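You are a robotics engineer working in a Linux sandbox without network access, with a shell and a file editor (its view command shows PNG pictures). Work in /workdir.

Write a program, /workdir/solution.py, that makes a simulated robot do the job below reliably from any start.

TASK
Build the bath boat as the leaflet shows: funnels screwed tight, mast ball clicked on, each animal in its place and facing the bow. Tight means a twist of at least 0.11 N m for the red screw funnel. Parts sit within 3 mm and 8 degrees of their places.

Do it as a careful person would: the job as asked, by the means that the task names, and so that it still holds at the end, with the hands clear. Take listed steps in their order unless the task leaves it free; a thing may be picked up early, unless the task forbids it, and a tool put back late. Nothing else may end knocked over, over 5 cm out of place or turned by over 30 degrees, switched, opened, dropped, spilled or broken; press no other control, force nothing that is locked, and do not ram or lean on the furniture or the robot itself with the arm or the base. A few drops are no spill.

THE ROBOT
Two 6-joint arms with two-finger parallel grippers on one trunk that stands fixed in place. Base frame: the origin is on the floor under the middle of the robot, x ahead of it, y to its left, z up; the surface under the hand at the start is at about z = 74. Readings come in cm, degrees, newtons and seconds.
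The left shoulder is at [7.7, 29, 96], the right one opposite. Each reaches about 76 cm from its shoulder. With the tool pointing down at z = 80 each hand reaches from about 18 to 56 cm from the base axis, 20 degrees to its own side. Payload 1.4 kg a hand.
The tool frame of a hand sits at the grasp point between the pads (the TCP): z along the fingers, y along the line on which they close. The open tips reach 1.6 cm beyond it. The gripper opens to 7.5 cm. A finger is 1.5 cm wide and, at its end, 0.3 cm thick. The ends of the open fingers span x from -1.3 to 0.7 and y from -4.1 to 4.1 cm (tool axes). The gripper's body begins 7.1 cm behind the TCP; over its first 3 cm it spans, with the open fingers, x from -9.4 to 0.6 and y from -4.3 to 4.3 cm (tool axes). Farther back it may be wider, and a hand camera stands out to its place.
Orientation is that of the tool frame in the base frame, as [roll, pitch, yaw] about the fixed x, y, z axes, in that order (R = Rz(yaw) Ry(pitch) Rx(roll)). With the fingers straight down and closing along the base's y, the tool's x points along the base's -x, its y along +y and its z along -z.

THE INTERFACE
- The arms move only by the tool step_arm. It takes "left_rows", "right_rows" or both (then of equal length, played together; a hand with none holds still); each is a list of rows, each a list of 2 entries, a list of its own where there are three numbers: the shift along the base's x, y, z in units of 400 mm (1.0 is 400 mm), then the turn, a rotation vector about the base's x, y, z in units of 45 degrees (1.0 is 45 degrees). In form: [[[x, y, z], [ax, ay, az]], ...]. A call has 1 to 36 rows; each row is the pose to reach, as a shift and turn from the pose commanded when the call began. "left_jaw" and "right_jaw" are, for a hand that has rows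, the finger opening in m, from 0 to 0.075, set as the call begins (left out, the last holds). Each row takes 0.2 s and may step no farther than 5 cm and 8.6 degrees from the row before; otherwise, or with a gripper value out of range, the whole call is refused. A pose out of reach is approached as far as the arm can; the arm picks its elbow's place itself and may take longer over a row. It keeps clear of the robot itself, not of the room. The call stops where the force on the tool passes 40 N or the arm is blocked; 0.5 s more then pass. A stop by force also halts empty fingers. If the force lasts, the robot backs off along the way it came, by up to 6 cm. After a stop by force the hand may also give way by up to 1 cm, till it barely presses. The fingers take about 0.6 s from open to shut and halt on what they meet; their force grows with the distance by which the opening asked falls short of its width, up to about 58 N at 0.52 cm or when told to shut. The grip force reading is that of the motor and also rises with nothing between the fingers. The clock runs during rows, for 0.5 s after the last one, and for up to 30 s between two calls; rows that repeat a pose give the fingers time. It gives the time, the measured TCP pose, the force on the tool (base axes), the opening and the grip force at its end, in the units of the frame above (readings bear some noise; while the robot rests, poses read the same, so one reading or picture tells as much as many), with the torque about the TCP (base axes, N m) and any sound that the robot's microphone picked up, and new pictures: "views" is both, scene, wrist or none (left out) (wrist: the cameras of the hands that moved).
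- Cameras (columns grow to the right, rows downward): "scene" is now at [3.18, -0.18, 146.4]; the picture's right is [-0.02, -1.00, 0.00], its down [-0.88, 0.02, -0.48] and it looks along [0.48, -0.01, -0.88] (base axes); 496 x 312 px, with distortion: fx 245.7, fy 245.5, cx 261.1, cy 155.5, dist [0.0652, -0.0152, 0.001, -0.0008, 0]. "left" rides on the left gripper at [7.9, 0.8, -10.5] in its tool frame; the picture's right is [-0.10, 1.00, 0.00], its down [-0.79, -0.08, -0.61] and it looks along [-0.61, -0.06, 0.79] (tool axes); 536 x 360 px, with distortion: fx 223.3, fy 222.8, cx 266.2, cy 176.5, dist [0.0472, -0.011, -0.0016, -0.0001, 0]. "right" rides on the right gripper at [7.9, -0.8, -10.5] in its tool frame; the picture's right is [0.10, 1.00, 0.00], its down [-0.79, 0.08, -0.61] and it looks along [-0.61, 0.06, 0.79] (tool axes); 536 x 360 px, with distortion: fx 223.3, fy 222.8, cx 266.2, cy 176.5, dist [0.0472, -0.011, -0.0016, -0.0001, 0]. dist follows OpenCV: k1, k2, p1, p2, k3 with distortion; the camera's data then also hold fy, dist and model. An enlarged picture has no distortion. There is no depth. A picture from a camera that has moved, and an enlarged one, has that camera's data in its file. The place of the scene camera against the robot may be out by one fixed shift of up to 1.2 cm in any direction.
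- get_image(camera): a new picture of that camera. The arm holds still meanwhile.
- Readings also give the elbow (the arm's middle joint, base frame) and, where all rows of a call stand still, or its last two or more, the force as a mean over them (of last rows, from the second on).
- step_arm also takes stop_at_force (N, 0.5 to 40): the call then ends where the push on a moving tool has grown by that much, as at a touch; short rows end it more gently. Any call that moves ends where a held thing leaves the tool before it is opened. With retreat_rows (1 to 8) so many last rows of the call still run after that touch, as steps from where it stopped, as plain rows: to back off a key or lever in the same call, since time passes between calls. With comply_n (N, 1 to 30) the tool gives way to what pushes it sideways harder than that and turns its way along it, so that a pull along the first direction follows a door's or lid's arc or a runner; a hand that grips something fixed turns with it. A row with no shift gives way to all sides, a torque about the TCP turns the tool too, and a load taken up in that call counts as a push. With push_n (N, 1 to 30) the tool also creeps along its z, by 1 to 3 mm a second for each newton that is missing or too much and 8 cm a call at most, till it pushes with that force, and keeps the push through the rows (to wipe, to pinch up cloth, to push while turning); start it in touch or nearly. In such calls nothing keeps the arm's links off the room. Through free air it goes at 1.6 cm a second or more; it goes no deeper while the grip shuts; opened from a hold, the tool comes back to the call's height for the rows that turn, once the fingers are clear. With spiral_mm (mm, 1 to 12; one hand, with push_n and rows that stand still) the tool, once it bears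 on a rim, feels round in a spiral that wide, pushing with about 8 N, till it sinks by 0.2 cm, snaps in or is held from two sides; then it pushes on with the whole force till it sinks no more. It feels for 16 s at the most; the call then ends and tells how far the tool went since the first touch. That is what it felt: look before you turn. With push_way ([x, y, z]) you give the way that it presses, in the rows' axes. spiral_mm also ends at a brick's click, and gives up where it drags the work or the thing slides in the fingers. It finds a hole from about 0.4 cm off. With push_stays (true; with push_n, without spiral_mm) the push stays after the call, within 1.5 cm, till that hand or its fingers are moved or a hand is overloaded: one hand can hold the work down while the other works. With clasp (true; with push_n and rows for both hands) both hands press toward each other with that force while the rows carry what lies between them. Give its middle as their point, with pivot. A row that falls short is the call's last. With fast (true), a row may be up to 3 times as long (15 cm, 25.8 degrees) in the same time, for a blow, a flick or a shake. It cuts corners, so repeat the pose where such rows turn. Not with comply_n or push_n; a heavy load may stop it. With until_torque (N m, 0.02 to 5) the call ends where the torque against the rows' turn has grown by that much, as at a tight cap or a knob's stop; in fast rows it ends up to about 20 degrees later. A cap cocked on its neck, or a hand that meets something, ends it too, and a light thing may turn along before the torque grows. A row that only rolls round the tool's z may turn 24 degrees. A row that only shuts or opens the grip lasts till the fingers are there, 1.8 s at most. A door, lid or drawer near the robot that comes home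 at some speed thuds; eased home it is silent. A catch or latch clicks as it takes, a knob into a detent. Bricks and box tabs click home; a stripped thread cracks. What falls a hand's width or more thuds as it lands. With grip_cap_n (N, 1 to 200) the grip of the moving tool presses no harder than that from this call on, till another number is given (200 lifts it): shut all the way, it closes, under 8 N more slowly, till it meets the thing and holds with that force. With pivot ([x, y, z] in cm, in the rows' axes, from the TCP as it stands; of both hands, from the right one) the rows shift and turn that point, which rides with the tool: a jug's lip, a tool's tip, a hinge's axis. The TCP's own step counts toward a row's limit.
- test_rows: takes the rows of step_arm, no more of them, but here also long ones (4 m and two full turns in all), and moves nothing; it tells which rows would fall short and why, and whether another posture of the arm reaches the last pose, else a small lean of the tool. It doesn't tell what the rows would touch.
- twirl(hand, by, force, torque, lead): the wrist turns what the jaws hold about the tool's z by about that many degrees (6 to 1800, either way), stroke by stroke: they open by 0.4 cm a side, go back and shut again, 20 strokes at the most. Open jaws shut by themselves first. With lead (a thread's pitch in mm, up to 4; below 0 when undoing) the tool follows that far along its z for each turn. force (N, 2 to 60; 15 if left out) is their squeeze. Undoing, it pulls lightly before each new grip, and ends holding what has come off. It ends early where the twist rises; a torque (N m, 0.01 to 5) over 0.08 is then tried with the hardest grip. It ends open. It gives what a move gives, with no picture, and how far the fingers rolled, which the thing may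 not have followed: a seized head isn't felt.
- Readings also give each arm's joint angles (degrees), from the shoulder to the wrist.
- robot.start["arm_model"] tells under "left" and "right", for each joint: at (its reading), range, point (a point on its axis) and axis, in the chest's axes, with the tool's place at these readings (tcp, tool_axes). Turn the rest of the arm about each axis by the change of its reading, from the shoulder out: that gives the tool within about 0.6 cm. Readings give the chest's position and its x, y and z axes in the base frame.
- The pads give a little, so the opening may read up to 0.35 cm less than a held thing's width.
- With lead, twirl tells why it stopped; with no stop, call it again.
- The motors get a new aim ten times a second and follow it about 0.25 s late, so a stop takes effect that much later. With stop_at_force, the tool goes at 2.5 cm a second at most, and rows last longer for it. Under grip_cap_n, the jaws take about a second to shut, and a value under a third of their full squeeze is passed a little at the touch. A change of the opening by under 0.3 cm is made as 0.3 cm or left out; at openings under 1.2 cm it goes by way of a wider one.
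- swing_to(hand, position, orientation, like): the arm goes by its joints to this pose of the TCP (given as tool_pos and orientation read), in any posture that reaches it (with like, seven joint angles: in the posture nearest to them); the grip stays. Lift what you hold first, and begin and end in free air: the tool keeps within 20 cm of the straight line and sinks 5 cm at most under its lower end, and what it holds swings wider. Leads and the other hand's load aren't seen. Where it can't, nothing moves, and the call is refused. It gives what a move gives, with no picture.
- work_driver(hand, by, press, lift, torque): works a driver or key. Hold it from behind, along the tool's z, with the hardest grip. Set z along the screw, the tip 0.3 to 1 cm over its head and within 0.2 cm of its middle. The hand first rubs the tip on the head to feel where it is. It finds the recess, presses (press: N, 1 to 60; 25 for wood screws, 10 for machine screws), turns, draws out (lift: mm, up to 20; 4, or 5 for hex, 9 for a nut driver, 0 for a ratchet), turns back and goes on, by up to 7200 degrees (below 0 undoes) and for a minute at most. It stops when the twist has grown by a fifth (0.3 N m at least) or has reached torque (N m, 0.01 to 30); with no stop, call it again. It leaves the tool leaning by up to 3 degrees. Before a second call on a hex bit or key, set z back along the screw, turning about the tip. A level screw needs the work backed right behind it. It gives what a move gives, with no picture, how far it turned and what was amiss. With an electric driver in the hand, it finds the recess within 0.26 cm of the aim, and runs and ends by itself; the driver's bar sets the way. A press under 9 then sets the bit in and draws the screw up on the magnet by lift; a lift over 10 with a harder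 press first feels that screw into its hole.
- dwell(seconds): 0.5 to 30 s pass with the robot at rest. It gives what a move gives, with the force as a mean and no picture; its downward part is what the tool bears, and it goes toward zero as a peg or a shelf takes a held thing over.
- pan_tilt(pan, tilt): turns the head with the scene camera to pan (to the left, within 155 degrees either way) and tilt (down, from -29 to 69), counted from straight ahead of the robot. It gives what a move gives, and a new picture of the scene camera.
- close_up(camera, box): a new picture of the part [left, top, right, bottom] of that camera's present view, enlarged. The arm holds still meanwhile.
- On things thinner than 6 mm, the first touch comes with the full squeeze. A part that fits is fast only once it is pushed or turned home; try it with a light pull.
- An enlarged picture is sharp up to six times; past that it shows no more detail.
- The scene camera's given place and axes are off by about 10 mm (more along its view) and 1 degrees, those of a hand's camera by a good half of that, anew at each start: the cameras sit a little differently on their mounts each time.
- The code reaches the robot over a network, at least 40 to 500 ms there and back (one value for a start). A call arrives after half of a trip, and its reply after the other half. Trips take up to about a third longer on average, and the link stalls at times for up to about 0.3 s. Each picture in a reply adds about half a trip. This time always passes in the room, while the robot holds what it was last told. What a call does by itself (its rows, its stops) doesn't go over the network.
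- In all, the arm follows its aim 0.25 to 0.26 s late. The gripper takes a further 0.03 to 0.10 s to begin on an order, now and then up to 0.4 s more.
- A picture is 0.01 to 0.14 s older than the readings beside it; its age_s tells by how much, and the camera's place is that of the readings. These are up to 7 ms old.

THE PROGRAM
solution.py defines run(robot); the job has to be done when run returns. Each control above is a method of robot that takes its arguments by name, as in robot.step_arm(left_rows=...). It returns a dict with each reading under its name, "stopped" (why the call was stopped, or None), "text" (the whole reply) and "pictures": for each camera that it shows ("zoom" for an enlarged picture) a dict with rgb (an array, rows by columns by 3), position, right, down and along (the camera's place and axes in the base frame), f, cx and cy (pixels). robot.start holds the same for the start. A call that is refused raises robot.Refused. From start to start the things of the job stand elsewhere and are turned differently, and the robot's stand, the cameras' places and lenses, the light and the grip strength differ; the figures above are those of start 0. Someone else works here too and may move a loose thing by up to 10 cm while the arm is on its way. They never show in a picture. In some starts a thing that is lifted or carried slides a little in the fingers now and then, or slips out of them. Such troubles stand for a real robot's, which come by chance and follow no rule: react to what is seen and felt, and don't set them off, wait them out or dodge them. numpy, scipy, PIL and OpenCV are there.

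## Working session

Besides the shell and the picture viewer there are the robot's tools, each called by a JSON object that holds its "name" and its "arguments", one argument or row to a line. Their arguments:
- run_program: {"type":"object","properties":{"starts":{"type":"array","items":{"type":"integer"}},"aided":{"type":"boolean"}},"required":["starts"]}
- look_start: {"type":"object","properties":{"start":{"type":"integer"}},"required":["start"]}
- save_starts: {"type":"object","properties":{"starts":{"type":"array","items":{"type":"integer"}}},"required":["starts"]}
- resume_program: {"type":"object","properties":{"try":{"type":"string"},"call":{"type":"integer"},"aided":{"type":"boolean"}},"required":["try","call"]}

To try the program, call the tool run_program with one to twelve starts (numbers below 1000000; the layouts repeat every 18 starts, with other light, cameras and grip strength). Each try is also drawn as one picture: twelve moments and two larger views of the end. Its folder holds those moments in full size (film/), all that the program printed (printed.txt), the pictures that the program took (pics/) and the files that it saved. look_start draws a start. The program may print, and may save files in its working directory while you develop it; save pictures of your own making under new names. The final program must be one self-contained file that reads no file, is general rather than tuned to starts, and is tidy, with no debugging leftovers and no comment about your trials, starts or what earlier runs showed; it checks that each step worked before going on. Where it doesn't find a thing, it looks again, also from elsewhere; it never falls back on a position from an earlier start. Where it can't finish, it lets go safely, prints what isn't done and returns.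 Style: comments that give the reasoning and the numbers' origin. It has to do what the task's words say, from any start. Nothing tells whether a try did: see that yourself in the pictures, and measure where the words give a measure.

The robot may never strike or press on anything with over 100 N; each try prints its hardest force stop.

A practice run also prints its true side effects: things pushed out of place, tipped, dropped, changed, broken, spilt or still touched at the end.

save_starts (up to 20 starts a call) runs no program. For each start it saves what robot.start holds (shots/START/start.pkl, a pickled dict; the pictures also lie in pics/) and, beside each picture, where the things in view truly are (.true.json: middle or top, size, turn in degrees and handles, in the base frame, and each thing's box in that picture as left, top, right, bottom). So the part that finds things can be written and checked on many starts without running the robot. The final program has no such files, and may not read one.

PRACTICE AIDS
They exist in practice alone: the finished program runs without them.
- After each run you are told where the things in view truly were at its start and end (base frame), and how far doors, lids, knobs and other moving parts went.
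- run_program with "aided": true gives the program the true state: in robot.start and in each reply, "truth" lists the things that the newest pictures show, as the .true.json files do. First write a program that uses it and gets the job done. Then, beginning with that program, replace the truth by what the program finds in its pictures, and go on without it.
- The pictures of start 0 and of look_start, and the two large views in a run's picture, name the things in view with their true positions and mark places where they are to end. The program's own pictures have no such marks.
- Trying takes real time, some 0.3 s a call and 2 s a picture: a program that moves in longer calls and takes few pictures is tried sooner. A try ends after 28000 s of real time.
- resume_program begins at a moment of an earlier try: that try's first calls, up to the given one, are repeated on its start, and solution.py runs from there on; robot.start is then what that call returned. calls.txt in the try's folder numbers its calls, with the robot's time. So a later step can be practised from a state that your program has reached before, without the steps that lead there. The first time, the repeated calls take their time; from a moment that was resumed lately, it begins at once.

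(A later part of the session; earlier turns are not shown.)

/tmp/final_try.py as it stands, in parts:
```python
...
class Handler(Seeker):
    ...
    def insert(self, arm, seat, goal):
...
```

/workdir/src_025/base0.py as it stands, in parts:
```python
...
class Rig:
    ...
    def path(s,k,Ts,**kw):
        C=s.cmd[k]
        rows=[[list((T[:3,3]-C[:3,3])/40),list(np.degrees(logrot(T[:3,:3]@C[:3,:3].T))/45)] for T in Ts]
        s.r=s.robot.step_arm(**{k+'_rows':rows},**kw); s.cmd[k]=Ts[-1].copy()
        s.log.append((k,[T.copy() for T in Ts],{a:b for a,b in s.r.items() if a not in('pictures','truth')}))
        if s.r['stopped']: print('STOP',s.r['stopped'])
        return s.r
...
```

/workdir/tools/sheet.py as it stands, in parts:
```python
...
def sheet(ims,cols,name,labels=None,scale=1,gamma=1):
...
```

{"name": "run_program", "arguments": {
  "starts": [222,223,224,225,226,227,228,229,230,231,232,233]
}}

```text
start 222: the program ran to its end; ended at 2409 s after 1367 calls; force stops 0; side effects: none; picture: runs/042_start222/film.png
truly, at the start (base frame, cm): blue boat hull middle [68.9, -3.7, 80.1], turned 5.0 degrees; steel ballast bar middle [45.8, 17.7, 74.8], turned 117.0 degrees; red paddle wheel middle [34.8, 21.2, 76.1], turned -168.0 degrees; cream boat deck middle [37.6, -1.2, 75.4], turned -87.0 degrees; white boat cabin middle [49.4, 32.9, 76.0], turned 6.0 degrees; green cabin roof middle [61.6, 25.9, 74.5], turned 60.0 degrees; brown boat mast middle [54.8, -41.4, 80.3], turned -116.0 degrees; striped lifebuoy middle [68.4, -39.7, 74.6], turned 166.0 degrees; striped lifebuoy middle [43.0, -26.0, 74.6], turned 90.0 degrees; yellow pennant middle [43.8, -33.3, 75.5], turned 24.0 degrees; giraffe body middle [50.0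, -52.6, 77.4], turned -162.0 degrees; giraffe head middle [36.3, -28.2, 75.8], turned 119.0 degrees; lion body middle [56.4, -27.6, 76.3], turned 6.0 degrees; lion head middle [56.9, -48.6, 75.8], turned -34.0 degrees; fox body middle [76.3, -27.2, 76.3], turned -169.0 degrees; fox head middle [67.7, -23.6, 75.7], turned -79.0 degrees
truly, at the end (base frame, cm): blue boat hull middle [34.7, -2.3, 80.1], turned -96.0 degrees; red paddle wheel middle [36.3, 12.2, 77.3], turned 84.0 degrees; cream boat deck middle [34.4, -4.4, 79.9], turned -96.0 degrees; white boat cabin middle [35.3, 2.9, 81.9], turned -97.0 degrees; green cabin roof middle [35.3, 2.9, 84.4], turned 84.0 degrees; brown boat mast middle [33.9, -9.1, 85.2], turned -73.0 degrees; striped lifebuoy middle [34.0, -9.0, 82.3], turned -140.0 degrees; striped lifebuoy middle [34.1, -9.1, 81.1], turned 54.0 degrees; yellow pennant middle [34.1, -7.8, 88.9], turned -97.0 degrees; giraffe body middle [33.3, -14.1, 82.3], turned -97.0 degrees; giraffe head middle [33.2, -14.5, 86.7], turned -96.0 degrees; lion body middle [31.6, -4.3, 81.2], turned -6.0 degrees; lion head middle [31.6, -4.4, 84.5], turned -96.0 degrees; fox body middle [37.2, -4.8, 81.2], turned 174.0 degrees; fox head middle [37.2, -5.3, 84.4], turned -96.0 degrees; red screw funnel middle [35.0, 0.3, 86.7], turned 149.0 degrees
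The boat is built.

start 223: the program ran to its end; ended at 2450 s after 1530 calls; force stops 0; side effects: none; picture: runs/042_start223/film.png
truly, at the start (base frame, cm): blue boat hull middle [54.1, 4.8, 80.1], turned -90.0 degrees; steel ballast bar middle [38.0, 29.5, 74.8], turned -2.0 degrees; red paddle wheel middle [33.1, 39.3, 76.1], turned -7.0 degrees; cream boat deck middle [37.3, 5.0, 75.4], turned -90.0 degrees; white boat cabin middle [52.7, 30.1, 76.0], turned 138.0 degrees; green cabin roof middle [56.2, 56.1, 74.5], turned 72.0 degrees; brown boat mast middle [47.2, -28.7, 80.3], turned -119.0 degrees; striped lifebuoy middle [40.4, -18.1, 74.6], turned 140.0 degrees; striped lifebuoy middle [71.3, 4.6, 74.6], turned 93.0 degrees; yellow pennant middle [71.0, -14.1, 75.5], turned 78.0 degrees; giraffe body middle [46.8, -20.7, 77.4], turned 146.0 degrees; giraffe head middle [68.7, -35.6, 75.8], turned 81.0 degrees; lion body middle [40.5, -26.7, 76.3], turned -21.0 degrees; lion head middle [57.0, -24.8, 75.8], turned -137.0 degrees; fox body middle [50.3, -34.6, 76.3], turned -19.0 degrees; fox head middle [31.6, -26.4, 75.7], turned -147.0 degrees
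truly, at the end (base frame, cm): blue boat hull middle [33.7, -0.9, 80.1], turned -95.0 degrees; red paddle wheel middle [34.9, 13.5, 77.3], turned -95.0 degrees; cream boat deck middle [33.5, -3.1, 79.9], turned -95.0 degrees; white boat cabin middle [34.3, 4.3, 81.9], turned 85.0 degrees; green cabin roof middle [34.3, 4.2, 84.4], turned -95.0 degrees; brown boat mast middle [33.1, -8.0, 85.2], turned -80.0 degrees; striped lifebuoy middle [33.1, -7.8, 82.3], turned 99.0 degrees; yellow pennant middle [33.2, -6.6, 88.9], turned -96.0 degrees; giraffe body middle [32.6, -12.8, 82.3], turned 85.0 degrees; giraffe head middle [32.6, -13.2, 86.7], turned -95.0 degrees; lion body middle [30.7, -3.0, 81.2], turned 175.0 degrees; lion head middle [30.8, -3.2, 84.5], turned -94.0 degrees; fox body middle [36.3, -3.5, 81.2], turned -95.0 degrees; fox head middle [36.2, -4.0, 84.4], turned -94.0 degrees; red screw funnel middle [34.5, 7.0, 86.7], turned -86.0 degrees; red screw funnel middle [34.0, 1.6, 86.7], turned 55.0 degrees
The boat is built.

start 224: the program ran to its end; ended at 2831 s after 1363 calls; force stops 0; side effects: none; picture: runs/042_start224/film.png
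truly, at the start (base frame, cm): blue boat hull middle [64.3, 2.7, 80.1], turned -2.0 degrees; steel ballast bar middle [54.9, 38.0, 74.8], turned 69.0 degrees; red paddle wheel middle [27.6, 27.8, 76.1], turned 56.0 degrees; cream boat deck middle [32.5, 2.8, 75.4], turned -89.0 degrees; white boat cabin middle [38.8, 43.5, 76.0], turned 27.0 degrees; green cabin roof middle [52.9, 21.6, 74.5], turned -142.0 degrees; brown boat mast middle [37.1, -33.2, 80.3], turned -99.0 degrees; striped lifebuoy middle [32.8, -17.0, 74.6], turned -100.0 degrees; striped lifebuoy middle [31.0, -25.2, 74.6], turned 163.0 degrees; yellow pennant middle [47.4, -30.4, 75.5], turned 130.0 degrees; giraffe body middle [56.1, -8.3, 77.4], turned -39.0 degrees; giraffe head middle [45.0, -18.0, 75.8], turned -173.0 degrees; lion body middle [62.6, -37.0, 76.3], turned 119.0 degrees; lion head middle [55.3, -33.8, 75.8], turned 11.0 degrees; fox body middle [53.3, -15.6, 76.3], turned 30.0 degrees; fox head middle [38.2, -43.1, 75.7], turned -171.0 degrees
truly, at the end (base frame, cm): blue boat hull middle [33.9, 0.5, 80.1], turned -91.0 degrees; red paddle wheel middle [34.0, 15.0, 77.3], turned -91.0 degrees; cream boat deck middle [33.9, -1.8, 79.9], turned -91.0 degrees; white boat cabin middle [33.9, 5.7, 81.9], turned -91.0 degrees; green cabin roof middle [34.0, 5.7, 84.4], turned 89.0 degrees; brown boat mast middle [33.8, -6.6, 85.2], turned -36.0 degrees; striped lifebuoy middle [33.7, -6.5, 82.3], turned -117.0 degrees; striped lifebuoy middle [33.8, -6.5, 81.1], turned 116.0 degrees; yellow pennant middle [33.8, -5.2, 88.9], turned -90.0 degrees; giraffe body middle [33.8, -11.6, 82.3], turned 179.0 degrees; giraffe head middle [33.7, -11.9, 86.7], turned -90.0 degrees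; lion body middle [31.2, -1.9, 81.2], turned 90.0 degrees; lion head middle [31.2, -2.0, 84.5], turned -90.0 degrees; fox body middle [36.7, -2.0, 81.2], turned 89.0 degrees; fox head middle [36.8, -2.5, 84.4], turned -91.0 degrees; red screw funnel middle [33.9, 3.0, 86.7], turned -172.0 degrees
The boat is built.

start 225: the program ran to its end; ended at 2893 s after 1497 calls; force stops 0; side effects: none; picture: runs/042_start225/film.png
truly, at the start (base frame, cm): blue boat hull middle [53.8, -16.2, 80.1], turned -90.0 degrees; steel ballast bar middle [34.9, 6.5, 74.8], turned -162.0 degrees; red paddle wheel middle [49.4, 8.1, 76.1], turned 105.0 degrees; cream boat deck middle [37.0, -14.8, 75.4], turned -88.0 degrees; white boat cabin middle [45.6, 25.2, 76.0], turned -104.0 degrees; green cabin roof middle [36.3, 18.3, 74.5], turned 97.0 degrees; brown boat mast middle [42.2, -52.1, 80.3], turned -76.0 degrees; striped lifebuoy middle [60.2, -61.1, 74.6], turned -62.0 degrees; striped lifebuoy middle [47.8, -43.6, 74.6], turned -2.0 degrees; yellow pennant middle [59.0, -39.7, 75.5], turned 80.0 degrees; giraffe body middle [40.9, -35.2, 77.4], turned -103.0 degrees; giraffe head middle [67.7, -9.1, 75.8], turned 48.0 degrees; lion body middle [47.8, -51.2, 76.3], turned 176.0 degrees; lion head middle [66.3, -24.5, 75.8], turned 80.0 degrees; fox body middle [45.1, -60.0, 76.3], turned 24.0 degrees; fox head middle [55.0, -45.7, 75.7], turned 9.0 degrees
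truly, at the end (base frame, cm): blue boat hull middle [34.4, -12.8, 80.1], turned -91.0 degrees; red paddle wheel middle [34.7, 1.8, 77.3], turned 89.0 degrees; cream boat deck middle [34.4, -14.9, 79.9], turned -91.0 degrees; white boat cabin middle [34.6, -7.6, 81.9], turned 88.0 degrees; green cabin roof middle [34.6, -7.6, 84.4], turned 88.0 degrees; brown boat mast middle [34.2, -19.8, 85.2], turned -35.0 degrees; striped lifebuoy middle [34.1, -19.8, 82.3], turned -145.0 degrees; striped lifebuoy middle [34.1, -19.8, 81.1], turned -79.0 degrees; yellow pennant middle [34.2, -18.4, 88.9], turned -92.0 degrees; giraffe body middle [34.1, -24.7, 82.3], turned -91.0 degrees; giraffe head middle [34.1, -25.0, 86.7], turned -90.0 degrees; lion body middle [31.6, -15.0, 81.2], turned 89.0 degrees; lion head middle [31.7, -15.1, 84.5], turned -91.0 degrees; fox body middle [37.3, -15.1, 81.2], turned 179.0 degrees; fox head middle [37.3, -15.5, 84.4], turned -92.0 degrees; red screw funnel middle [34.6, -4.8, 86.7], turned -163.0 degrees
The boat is built.

start 226: the program ran to its end; ended at 2916 s after 1454 calls; force stops 0; side effects: none; picture: runs/042_start226/film.png
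truly, at the start (base frame, cm): blue boat hull middle [64.3, -9.7, 80.1], turned 21.0 degrees; steel ballast bar middle [59.3, 29.6, 74.8], turned -169.0 degrees; red paddle wheel middle [41.4, 30.6, 76.1], turned 85.0 degrees; cream boat deck middle [32.9, -0.5, 75.4], turned -85.0 degrees; white boat cabin middle [48.5, 7.7, 76.0], turned -159.0 degrees; green cabin roof middle [51.3, 19.4, 74.5], turned -1.0 degrees; brown boat mast middle [41.7, -45.7, 80.3], turned -127.0 degrees; striped lifebuoy middle [34.7, -21.9, 74.6], turned 31.0 degrees; striped lifebuoy middle [34.7, -43.6, 74.6], turned -17.0 degrees; yellow pennant middle [67.3, -36.6, 75.5], turned 90.0 degrees; giraffe body middle [41.1, -27.1, 77.4], turned 123.0 degrees; giraffe head middle [26.1, -25.1, 75.8], turned 17.0 degrees; lion head middle [41.3, -21.3, 75.8], turned 66.0 degrees; fox body middle [48.8, -27.6, 76.3], turned -75.0 degrees; fox head middle [55.5, -38.0, 75.7], turned -138.0 degrees; red screw funnel middle [49.1, 26.7, 75.8], turned 5.0 degrees
truly, at the end (base frame, cm): blue boat hull middle [34.5, -0.1, 80.1], turned -100.0 degrees; red paddle wheel middle [36.8, 14.2, 77.3], turned -100.0 degrees; cream boat deck middle [34.2, -2.4, 79.9], turned -100.0 degrees; white boat cabin middle [35.4, 5.0, 81.9], turned 80.0 degrees; green cabin roof middle [35.5, 5.0, 84.4], turned -100.0 degrees; brown boat mast middle [33.3, -7.1, 85.2], turned -75.0 degrees; striped lifebuoy middle [33.2, -7.3, 82.3], turned -40.0 degrees; yellow pennant middle [33.5, -5.8, 88.9], turned -99.0 degrees; giraffe body middle [32.6, -12.0, 82.3], turned 80.0 degrees; giraffe head middle [32.5, -12.4, 86.7], turned -99.0 degrees; lion body middle [31.4, -2.0, 81.2], turned -10.0 degrees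; lion head middle [31.3, -2.1, 84.5], turned -99.0 degrees; fox body middle [36.9, -3.0, 81.2], turned 170.0 degrees; fox head middle [36.8, -3.5, 84.4], turned -100.0 degrees; red screw funnel middle [35.9, 7.7, 86.7], turned 45.0 degrees; red screw funnel middle [35.0, 2.4, 86.7], turned 31.0 degrees
The boat is built.

start 227: the program ran to its end; ended at 2135 s after 1349 calls; force stops 0; side effects: none; picture: runs/042_start227/film.png
truly, at the start (base frame, cm): blue boat hull middle [66.9, -10.2, 80.1], turned -21.0 degrees; steel ballast bar middle [56.1, 7.7, 74.8], turned 67.0 degrees; red paddle wheel middle [33.9, 24.3, 76.1], turned 51.0 degrees; cream boat deck middle [41.4, -7.2, 75.4], turned -91.0 degrees; white boat cabin middle [52.4, 34.9, 76.0], turned -166.0 degrees; green cabin roof middle [47.4, 16.3, 74.5], turned -20.0 degrees; brown boat mast middle [51.0, -48.0, 80.3], turned -129.0 degrees; striped lifebuoy middle [40.9, -25.9, 74.6], turned -2.0 degrees; striped lifebuoy middle [40.4, -33.2, 74.6], turned -24.0 degrees; yellow pennant middle [62.6, -45.8, 75.5], turned -37.0 degrees; giraffe body middle [57.9, -33.0, 77.4], turned -88.0 degrees; giraffe head middle [35.7, -51.1, 75.8], turned -49.0 degrees; lion body middle [37.4, -42.2, 76.3], turned -79.0 degrees; lion head middle [71.3, -26.7, 75.8], turned 98.0 degrees; fox body middle [50.8, -31.9, 76.3], turned -145.0 degrees; fox head middle [67.2, -33.6, 75.7], turned -57.0 degrees
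truly, at the end (base frame, cm): blue boat hull middle [33.9, -10.5, 80.1], turned -87.0 degrees; red paddle wheel middle [33.4, 4.1, 77.3], turned -87.0 degrees; cream boat deck middle [34.1, -12.7, 79.9], turned -87.0 degrees; white boat cabin middle [33.7, -5.2, 81.9], turned 93.0 degrees; green cabin roof middle [33.7, -5.3, 84.4], turned -87.0 degrees; brown boat mast middle [34.3, -17.5, 85.2], turned -23.0 degrees; striped lifebuoy middle [34.3, -17.5, 82.3], turned -28.0 degrees; striped lifebuoy middle [34.3, -17.4, 81.1], turned -36.0 degrees; yellow pennant middle [34.3, -16.1, 88.9], turned -87.0 degrees; giraffe body middle [34.6, -22.3, 82.3], turned 3.0 degrees; giraffe head middle [34.6, -22.7, 86.7], turned -87.0 degrees; lion body middle [31.3, -13.0, 81.2], turned -177.0 degrees; lion head middle [31.3, -13.1, 84.5], turned -87.0 degrees; fox body middle [36.9, -12.7, 81.2], turned -87.0 degrees; fox head middle [37.0, -13.2, 84.4], turned -87.0 degrees; red screw funnel middle [33.5, -2.5, 86.7], turned 41.0 degrees
The boat is built.

start 228: the program ran to its end; ended at 2746 s after 1459 calls; force stops 0; side effects: none; picture: runs/042_start228/film.png
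truly, at the start (base frame, cm): blue boat hull middle [66.4, -3.4, 80.1], turned 16.0 degrees; steel ballast bar middle [51.3, 12.4, 74.8], turned -159.0 degrees; red paddle wheel middle [42.7, 24.7, 76.1], turned -79.0 degrees; cream boat deck middle [38.5, -1.6, 75.4], turned -92.0 degrees; white boat cabin middle [61.6, 20.0, 76.0], turned -9.0 degrees; green cabin roof middle [42.6, 38.8, 74.5], turned 8.0 degrees; brown boat mast middle [44.5, -33.3, 80.3], turned -71.0 degrees; striped lifebuoy middle [48.7, -21.7, 74.6], turned 142.0 degrees; striped lifebuoy middle [53.2, -34.4, 74.6], turned 96.0 degrees; yellow pennant middle [51.0, -41.4, 75.5], turned 52.0 degrees; giraffe body middle [37.8, -33.8, 77.4], turned -84.0 degrees; giraffe head middle [67.9, -36.2, 75.8], turned -56.0 degrees; lion body middle [39.4, -26.2, 76.3], turned -48.0 degrees; lion head middle [60.3, -39.9, 75.8], turned -57.0 degrees; fox body middle [51.5, -48.0, 76.3], turned -21.0 degrees; fox head middle [60.9, -19.7, 75.7], turned 70.0 degrees
truly, at the end (base frame, cm): blue boat hull middle [35.6, -0.1, 80.1], turned -95.0 degrees; red paddle wheel middle [36.7, 14.4, 77.3], turned -94.0 degrees; cream boat deck middle [35.4, -2.3, 79.9], turned -95.0 degrees; white boat cabin middle [36.1, 5.1, 81.9], turned -94.0 degrees; green cabin roof middle [36.1, 5.1, 84.4], turned -95.0 degrees; brown boat mast middle [34.9, -7.1, 85.2], turned -33.0 degrees; striped lifebuoy middle [34.8, -6.9, 82.3], turned -45.0 degrees; yellow pennant middle [35.2, -5.7, 88.9], turned -96.0 degrees; giraffe body middle [34.7, -12.0, 82.3], turned -94.0 degrees; giraffe head middle [34.6, -12.4, 86.7], turned -94.0 degrees; lion body middle [32.6, -2.1, 81.2], turned -5.0 degrees; lion head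 middle [32.6, -2.3, 84.5], turned -95.0 degrees; fox body middle [38.2, -2.6, 81.2], turned 85.0 degrees; fox head middle [38.2, -3.2, 84.4], turned -95.0 degrees; red screw funnel middle [36.3, 7.8, 86.7], turned 160.0 degrees; red screw funnel middle [35.8, 2.5, 86.7], turned 27.0 degrees
The boat is built.

start 229: the program ran to its end; ended at 2680 s after 1333 calls; force stops 0; side effects: none; picture: runs/042_start229/film.png
truly, at the start (base frame, cm): blue boat hull middle [52.2, 3.7, 80.1], turned -87.0 degrees; steel ballast bar middle [37.3, 26.8, 74.8], turned -27.0 degrees; red paddle wheel middle [35.7, 35.7, 76.1], turned 179.0 degrees; cream boat deck middle [34.0, 4.5, 75.4], turned -100.0 degrees; white boat cabin middle [55.2, 31.2, 76.0], turned -94.0 degrees; green cabin roof middle [40.4, 53.4, 74.5], turned -163.0 degrees; brown boat mast middle [38.8, -34.1, 80.3], turned -91.0 degrees; striped lifebuoy middle [51.3, -20.5, 74.6], turned 78.0 degrees; striped lifebuoy middle [30.7, -23.1, 74.6], turned 178.0 degrees; yellow pennant middle [28.6, -38.9, 75.5], turned 5.0 degrees; giraffe body middle [30.0, -33.4, 77.4], turned 82.0 degrees; giraffe head middle [41.4, -17.7, 75.8], turned 11.0 degrees; lion body middle [71.3, -3.5, 76.3], turned -99.0 degrees; lion head middle [62.6, -28.4, 75.8], turned -5.0 degrees; fox body middle [40.6, -39.3, 76.3], turned 41.0 degrees; fox head middle [41.7, -27.9, 75.7], turned -128.0 degrees
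truly, at the end (base frame, cm): blue boat hull middle [34.0, 0.3, 80.1], turned -84.0 degrees; red paddle wheel middle [32.7, 14.8, 77.3], turned 96.0 degrees; cream boat deck middle [34.2, -1.9, 79.9], turned -84.0 degrees; white boat cabin middle [33.6, 5.5, 81.9], turned 96.0 degrees; green cabin roof middle [33.6, 5.6, 84.4], turned 96.0 degrees; brown boat mast middle [34.7, -6.7, 85.2], turned -44.0 degrees; striped lifebuoy middle [34.5, -6.7, 82.3], turned -4.0 degrees; striped lifebuoy middle [34.7, -6.6, 81.1], turned 141.0 degrees; yellow pennant middle [34.4, -5.3, 88.9], turned -83.0 degrees; giraffe body middle [35.3, -11.6, 82.3], turned 6.0 degrees; giraffe head middle [35.3, -12.0, 86.7], turned -84.0 degrees; lion body middle [31.5, -2.4, 81.2], turned 96.0 degrees; lion head middle [31.5, -2.5, 84.5], turned -84.0 degrees; fox body middle [37.0, -1.8, 81.2], turned 6.0 degrees; fox head middle [37.1, -2.3, 84.4], turned -84.0 degrees; red screw funnel middle [33.8, 2.9, 86.7], turned 82.0 degrees
The boat is built.

start 230: the program ran to its end; ended at 2305 s after 1396 calls; force stops 0; side effects: none; picture: runs/042_start230/film.png
truly, at the start (base frame, cm): blue boat hull middle [58.7, 4.9, 80.1], turned -94.0 degrees; steel ballast bar middle [48.9, 37.7, 74.8], turned -88.0 degrees; red paddle wheel middle [40.1, 35.6, 76.1], turned 144.0 degrees; cream boat deck middle [42.8, 6.1, 75.4], turned -88.0 degrees; white boat cabin middle [68.8, 29.4, 76.0], turned -144.0 degrees; green cabin roof middle [40.2, 51.0, 74.5], turned 28.0 degrees; brown boat mast middle [38.8, -20.3, 80.3], turned -110.0 degrees; striped lifebuoy middle [31.8, -19.2, 74.6], turned 2.0 degrees; striped lifebuoy middle [54.1, -17.6, 74.6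], turned 82.0 degrees; yellow pennant middle [36.4, -28.7, 75.5], turned 57.0 degrees; giraffe body middle [56.0, -42.3, 77.4], turned 51.0 degrees; giraffe head middle [56.8, -26.0, 75.8], turned 102.0 degrees; lion body middle [45.2, -18.4, 76.3], turned -163.0 degrees; lion head middle [34.1, -12.4, 75.8], turned 17.0 degrees; fox body middle [51.7, -34.6, 76.3], turned -98.0 degrees; fox head middle [61.7, -33.2, 75.7], turned -124.0 degrees
truly, at the end (base frame, cm): blue boat hull middle [38.8, 2.9, 80.1], turned -85.0 degrees; red paddle wheel middle [37.4, 17.4, 77.3], turned 95.0 degrees; cream boat deck middle [39.0, 0.7, 79.9], turned -85.0 degrees; white boat cabin middle [38.3, 8.1, 81.9], turned 95.0 degrees; green cabin roof middle [38.4, 8.1, 84.4], turned -85.0 degrees; brown boat mast middle [39.4, -4.1, 85.2], turned -90.0 degrees; striped lifebuoy middle [39.4, -4.1, 81.1], turned -52.0 degrees; striped lifebuoy middle [39.5, -4.2, 82.3], turned -78.0 degrees; yellow pennant middle [39.4, -2.7, 88.9], turned -88.0 degrees; giraffe body middle [39.9, -9.0, 82.3], turned 95.0 degrees; giraffe head middle [39.9, -9.4, 86.7], turned -85.0 degrees; lion body middle [36.2, 0.3, 81.2], turned 96.0 degrees; lion head middle [36.2, 0.2, 84.5], turned -84.0 degrees; fox body middle [41.7, 0.8, 81.2], turned -175.0 degrees; fox head middle [41.8, 0.4, 84.4], turned -85.0 degrees; red screw funnel middle [38.5, 5.5, 86.7], turned 69.0 degrees
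The boat is built.

start 231: the program ran to its end; ended at 2759 s after 1402 calls; force stops 0; side effects: none; picture: runs/042_start231/film.png
truly, at the start (base frame, cm): blue boat hull middle [53.8, 7.4, 80.1], turned -89.0 degrees; steel ballast bar middle [49.3, 47.1, 74.8], turned 123.0 degrees; red paddle wheel middle [36.1, 26.4, 76.1], turned 164.0 degrees; cream boat deck middle [38.6, 5.0, 75.4], turned -85.0 degrees; white boat cabin middle [64.5, 31.4, 76.0], turned 25.0 degrees; green cabin roof middle [49.3, 29.4, 74.5], turned -167.0 degrees; brown boat mast middle [40.0, -33.1, 80.3], turned -120.0 degrees; striped lifebuoy middle [69.7, 2.2, 74.6], turned 120.0 degrees; striped lifebuoy middle [43.6, -18.9, 74.6], turned 41.0 degrees; yellow pennant middle [67.3, -26.3, 75.5], turned 134.0 degrees; giraffe body middle [46.6, -25.3, 77.4], turned 90.0 degrees; giraffe head middle [57.1, -30.4, 75.8], turned -52.0 degrees; lion body middle [33.0, -29.7, 76.3], turned 13.0 degrees; lion head middle [33.5, -13.8, 75.8], turned -142.0 degrees; fox body middle [64.8, -15.2, 76.3], turned -10.0 degrees; fox head middle [65.0, 16.2, 75.7], turned 61.0 degrees
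truly, at the end (base frame, cm): blue boat hull middle [36.9, 4.9, 80.1], turned -101.0 degrees; red paddle wheel middle [39.7, 19.2, 77.3], turned 79.0 degrees; cream boat deck middle [36.4, 2.7, 79.9], turned -101.0 degrees; white boat cabin middle [37.9, 10.0, 81.9], turned -101.0 degrees; green cabin roof middle [37.9, 10.0, 84.4], turned 79.0 degrees; brown boat mast middle [35.5, -2.0, 85.2], turned -87.0 degrees; striped lifebuoy middle [35.6, -2.0, 82.3], turned 18.0 degrees; striped lifebuoy middle [35.5, -2.0, 81.1], turned -25.0 degrees; yellow pennant middle [35.8, -0.6, 88.9], turned -100.0 degrees; giraffe body middle [34.5, -6.8, 82.3], turned -10.0 degrees; giraffe head middle [34.4, -7.2, 86.7], turned -100.0 degrees; lion body middle [33.6, 3.2, 81.2], turned 169.0 degrees; lion head middle [33.5, 3.0, 84.5], turned -101.0 degrees; fox body middle [39.1, 2.0, 81.2], turned -11.0 degrees; fox head middle [39.0, 1.6, 84.4], turned -101.0 degrees; red screw funnel middle [38.4, 12.7, 86.7], turned 169.0 degrees
The boat is built.

start 232: the program ran to its end; ended at 2233 s after 1375 calls; force stops 0; side effects: none; picture: runs/042_start232/film.png
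truly, at the start (base frame, cm): blue boat hull middle [54.1, -5.2, 80.1], turned -90.0 degrees; steel ballast bar middle [35.4, 19.3, 74.8], turned 38.0 degrees; red paddle wheel middle [40.8, 35.2, 76.1], turned -158.0 degrees; cream boat deck middle [38.4, -3.0, 75.4], turned 97.0 degrees; white boat cabin middle [57.1, 25.5, 76.0], turned -111.0 degrees; green cabin roof middle [47.5, 20.6, 74.5], turned 82.0 degrees; brown boat mast middle [48.1, -40.6, 80.3], turned -117.0 degrees; striped lifebuoy middle [49.2, -26.9, 74.6], turned 74.0 degrees; striped lifebuoy middle [57.2, -48.7, 74.6], turned 29.0 degrees; yellow pennant middle [42.0, -26.1, 75.5], turned 120.0 degrees; giraffe body middle [42.3, -31.8, 77.4], turned 173.0 degrees; giraffe head middle [35.2, -43.3, 75.8], turned -109.0 degrees; lion body middle [66.7, -28.6, 76.3], turned 37.0 degrees; lion head middle [67.5, -21.4, 75.8], turned 36.0 degrees; fox body middle [48.7, -49.7, 76.3], turned 148.0 degrees; fox head middle [58.4, -26.3, 75.7], turned 118.0 degrees
truly, at the end (base frame, cm): blue boat hull middle [35.0, -1.9, 80.1], turned -96.0 degrees; red paddle wheel middle [36.2, 12.7, 77.3], turned 85.0 degrees; cream boat deck middle [34.7, -4.0, 79.9], turned -96.0 degrees; white boat cabin middle [35.5, 3.4, 81.9], turned -96.0 degrees; green cabin roof middle [35.5, 3.3, 84.4], turned 84.0 degrees; brown boat mast middle [34.2, -8.8, 85.2], turned -77.0 degrees; striped lifebuoy middle [34.2, -8.9, 81.1], turned 72.0 degrees; striped lifebuoy middle [34.1, -8.7, 82.3], turned 84.0 degrees; yellow pennant middle [34.4, -7.4, 88.9], turned -96.0 degrees; giraffe body middle [33.8, -13.7, 82.3], turned 84.0 degrees; giraffe head middle [33.8, -14.1, 86.7], turned -96.0 degrees; lion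 body middle [32.0, -3.9, 81.2], turned -95.0 degrees; lion head middle [32.0, -4.1, 84.5], turned -95.0 degrees; fox body middle [37.5, -4.4, 81.2], turned -96.0 degrees; fox head middle [37.5, -4.9, 84.4], turned -95.0 degrees; red screw funnel middle [35.8, 6.1, 86.7], turned -92.0 degrees
The boat is built.

start 233: the program ran to its end; ended at 2315 s after 1391 calls; force stops 0; side effects: none; picture: runs/042_start233/film.png
truly, at the start (base frame, cm): blue boat hull middle [55.3, -5.2, 80.1], turned -98.0 degrees; steel ballast bar middle [37.0, 23.7, 74.8], turned 107.0 degrees; red paddle wheel middle [47.4, 40.6, 76.1], turned 56.0 degrees; cream boat deck middle [36.3, -4.8, 75.4], turned -85.0 degrees; white boat cabin middle [54.5, 19.7, 76.0], turned 35.0 degrees; green cabin roof middle [43.9, 20.5, 74.5], turned -90.0 degrees; brown boat mast middle [45.4, -45.2, 80.3], turned -79.0 degrees; striped lifebuoy middle [30.5, -38.2, 74.6], turned 164.0 degrees; striped lifebuoy middle [54.7, -55.6, 74.6], turned 97.0 degrees; yellow pennant middle [38.1, -24.4, 75.5], turned 159.0 degrees; giraffe body middle [51.1, -41.5, 77.4], turned -37.0 degrees; giraffe head middle [56.5, -29.1, 75.8], turned -123.0 degrees; lion body middle [45.1, -52.0, 76.3], turned 139.0 degrees; lion head middle [38.1, -41.4, 75.8], turned 23.0 degrees; fox body middle [73.1, -35.0, 76.3], turned 179.0 degrees; fox head middle [76.2, -23.2, 75.7], turned -119.0 degrees
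truly, at the end (base frame, cm): blue boat hull middle [34.6, 1.0, 80.1], turned -94.0 degrees; red paddle wheel middle [35.8, 15.5, 77.3], turned -94.0 degrees; cream boat deck middle [34.4, -1.2, 79.9], turned -94.0 degrees; white boat cabin middle [35.0, 6.2, 81.9], turned -95.0 degrees; green cabin roof middle [35.0, 6.2, 84.4], turned -94.0 degrees; brown boat mast middle [34.1, -6.0, 85.2], turned -26.0 degrees; striped lifebuoy middle [34.1, -6.0, 81.1], turned 130.0 degrees; striped lifebuoy middle [33.9, -5.9, 82.3], turned -43.0 degrees; yellow pennant middle [34.2, -4.6, 88.9], turned -94.0 degrees; giraffe body middle [33.7, -10.9, 82.3], turned -94.0 degrees; giraffe head middle [33.7, -11.3, 86.7], turned -95.0 degrees; lion body middle [31.6, -1.1, 81.2], turned -4.0 degrees; lion head middle [31.6, -1.3, 84.5], turned -96.0 degrees; fox body middle [37.3, -1.5, 81.2], turned 176.0 degrees; fox head middle [37.3, -2.0, 84.4], turned -94.0 degrees; red screw funnel middle [35.2, 9.0, 86.7], turned 83.0 degrees
The boat is built.
```

```bash
cd /workdir; ls runs/042_start222 runs/042_start222/film; cat runs/042_start222/printed.txt; head -5 runs/042_start222/calls.txt | cut -c1-300; for d in runs/042_start*; do echo $d $(grep -c -i -E "snap|click" $d/calls.txt) $(grep -c -i -E "thud|crack" $d/calls.txt) $(grep -c -i -E "leaves|left the" $d/calls.txt); done; df -h /workdir | tail -1
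```

```text
runs/042_start222:
calls.txt
film
film.png
pics
printed.txt
solution.py

runs/042_start222/film:
00_0s.png
01_44s.png
02_115s.png
03_188s.png
04_370s.png
05_570s.png
06_799s.png
07_998s.png
08_1371s.png
09_1690s.png
10_2197s.png
11_2409s.png
The boat is built.
1 5.0 s step_arm
2 7.7 s step_arm
3 8.9 s pan_tilt
4 9.1 s close_up
5 9.3 s close_up
runs/042_start222 0 0 0
runs/042_start223 0 0 0
runs/042_start224 0 0 0
runs/042_start225 0 0 0
runs/042_start226 0 0 0
runs/042_start227 0 0 0
runs/042_start228 0 0 0
runs/042_start229 0 0 0
runs/042_start230 0 0 0
runs/042_start231 0 0 0
runs/042_start232 0 0 0
runs/042_start233 0 0 0
/dev/vda        252G   29G   54G  35% /
```

View /workdir/runs/042_start222/film.png

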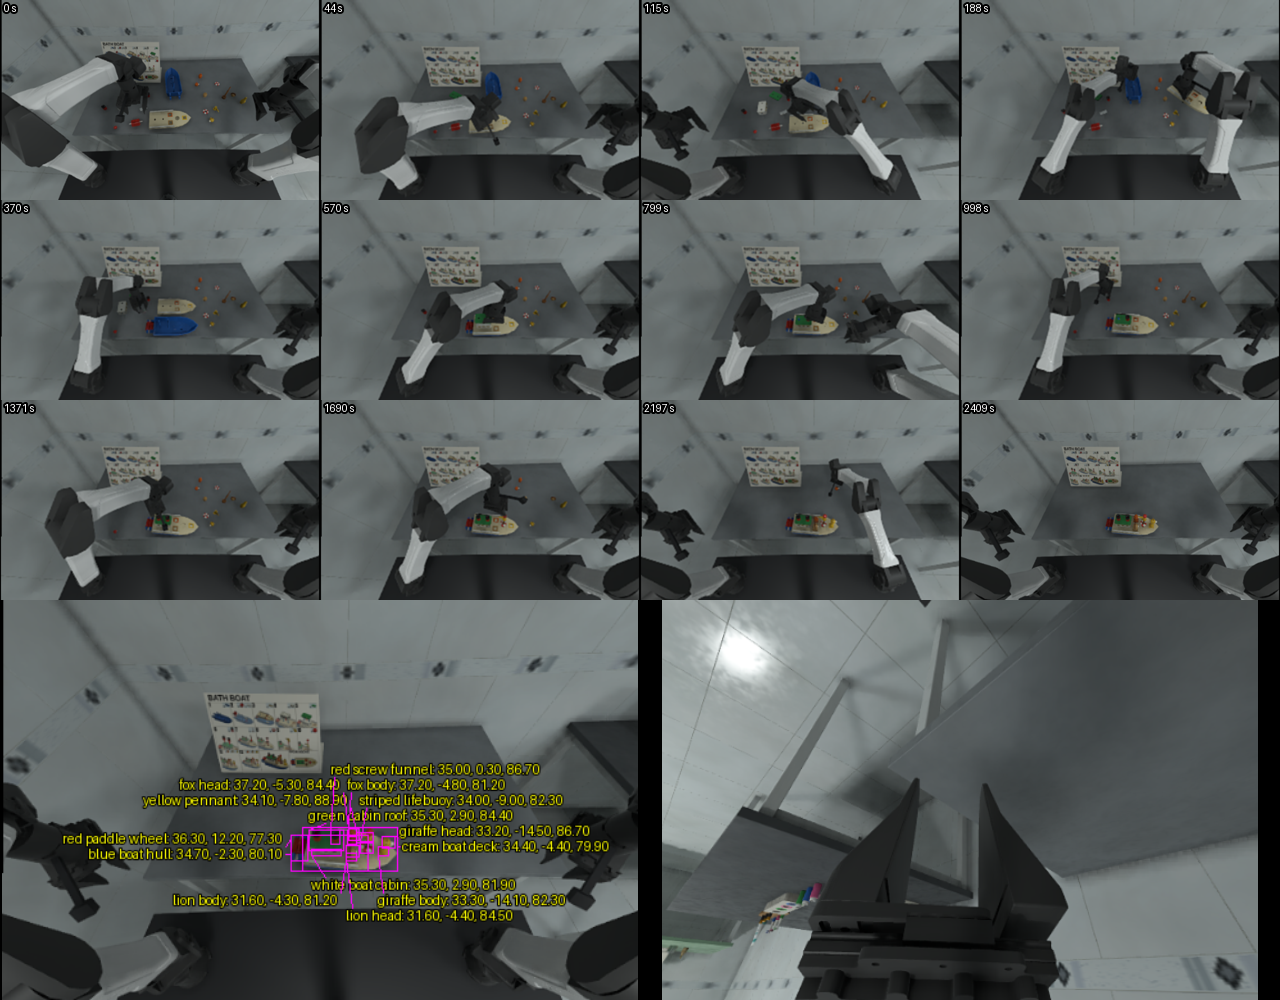

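```bash
cd /workdir; ls runs/042_start222/pics | tail -40 | tr '\n' ' '; cat tools/v.py; cat tools/sheet.py
```

```text
961_zoom.json 961_zoom.png 965_zoom.json 965_zoom.png 971_right.json 971_right.png 972_zoom.json 972_zoom.png 973_zoom.json 973_zoom.png 979_right.json 979_right.png 980_zoom.json 980_zoom.png 981_left.json 981_left.png 982_zoom.json 982_zoom.png 984_right.json 984_right.png 985_zoom.json 985_zoom.png 986_left.json 986_left.png 987_zoom.json 987_zoom.png 990_right.json 990_right.png 991_zoom.json 991_zoom.png 992_left.json 992_left.png 993_zoom.json 993_zoom.png 997_right.json 997_right.png 998_zoom.json 998_zoom.png 999_left.json 999_left.png # v.py RUN name1 name2 ... : stack overlay pictures into pics/a.png
import cv2,numpy as np,glob,sys
d=glob.glob('/workdir/runs/%s*'%sys.argv[1])[0] if '/' not in sys.argv[1] else sys.argv[1]
ims=[cv2.imread(sorted(glob.glob(f'{d}/fits/*{n}*')+glob.glob(f'{d}/pics/{n}*.png')+glob.glob(f'{d}/film/{n}*.png'))[-1]) for n in sys.argv[2:]]
rows=[[]]
for i in ims:
    if sum(x.shape[1] for x in rows[-1])+i.shape[1]>2200: rows.append([])
    rows[-1].append(i)
rows=[np.hstack([np.pad(x,((0,max(y.shape[0] for y in r)-x.shape[0]),(0,0),(0,0))) for x in r]) for r in rows if r]
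w=max(r.shape[1] for r in rows)
cv2.imwrite('/workdir/pics/a.png',np.vstack([np.pad(r,((0,0),(0,w-r.shape[1]),(0,0))) for r in rows]))
import numpy as np, cv2
from PIL import Image
def sheet(ims,cols,name,labels=None,scale=1,gamma=1):
    h=max(i.shape[0] for i in ims); w=max(i.shape[1] for i in ims)
    rows=-(-len(ims)//cols); S=np.zeros((rows*h,cols*w,3),np.uint8)
    for n,i in enumerate(ims):
        i=(255*(i/255.)**gamma).astype(np.uint8)
        if labels: cv2.putText(i,str(labels[n]),(3,14),0,.5,(255,255,255),1)
        S[n//cols*h:n//cols*h+i.shape[0],n%cols*w:n%cols*w+i.shape[1]]=i
    if scale!=1: S=cv2.resize(S,None,fx=scale,fy=scale,interpolation=cv2.INTER_AREA if scale<1 else cv2.INTER_CUBIC)
    Image.fromarray(S).save(name)
```

```bash
cd /workdir; cat > tools/ends.py <<'EOF'
# ends.py NNN : last close-ups of each try
import sys,glob,os,numpy as np,cv2
sys.path.insert(0,'/workdir/tools')
from sheet import sheet
from PIL import Image
ds=sorted(glob.glob(f'runs/{sys.argv[1]}_start*'))
for part,ks in (('a',(-8,-7)),):
    ims=[];lab=[]
    for d in ds:
        z=sorted(glob.glob(d+'/pics/*_zoom.png'),key=lambda f:int(os.path.basename(f).split('_')[0]))
        for k in ks:
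            i=np.array(Image.open(z[k]).convert('RGB')); s=min(330/i.shape[1],330/i.shape[0]); ims.append(cv2.resize(i,None,fx=s,fy=s,interpolation=cv2.INTER_AREA)); lab.append(d[-3:])
    sheet(ims,6,'pics/a.png',lab,gamma=.75)
ims=[];lab=[]
for d in ds:
    z=sorted(glob.glob(d+'/pics/*_left.png')+glob.glob(d+'/pics/*_right.png'),key=lambda f:int(os.path.basename(f).split('_')[0]))
    best=None
    for f in z[-4:]:
        i=np.array(Image.open(f).convert('RGB')).astype(int)
        m=((i.max(2)-i.min(2))>45).astype(np.uint8); m[230:]=0
        n,_,st,_=cv2.connectedComponentsWithStats(cv2.dilate(m,np.ones((9,9))))
        k=1+st[1:,-1].argmax()
        if best is None or st[k,-1]>best[0]: best=(st[k,-1],i,st[k])
    _,i,(x,y,w,h,_)=best; r=max(w,h)//2+12; cx,cy=x+w//2,y+h//2
    c=np.pad(i,((r,r),(r,r),(0,0)))[cy:cy+2*r,cx:cx+2*r].astype(np.uint8)
    ims.append(cv2.resize(c,(480,480),interpolation=cv2.INTER_CUBIC)); lab.append(d[-3:])
sheet(ims,4,'pics/b.png',lab,gamma=.75)
EOF
python tools/ends.py 042
```

```text
(no output)
```

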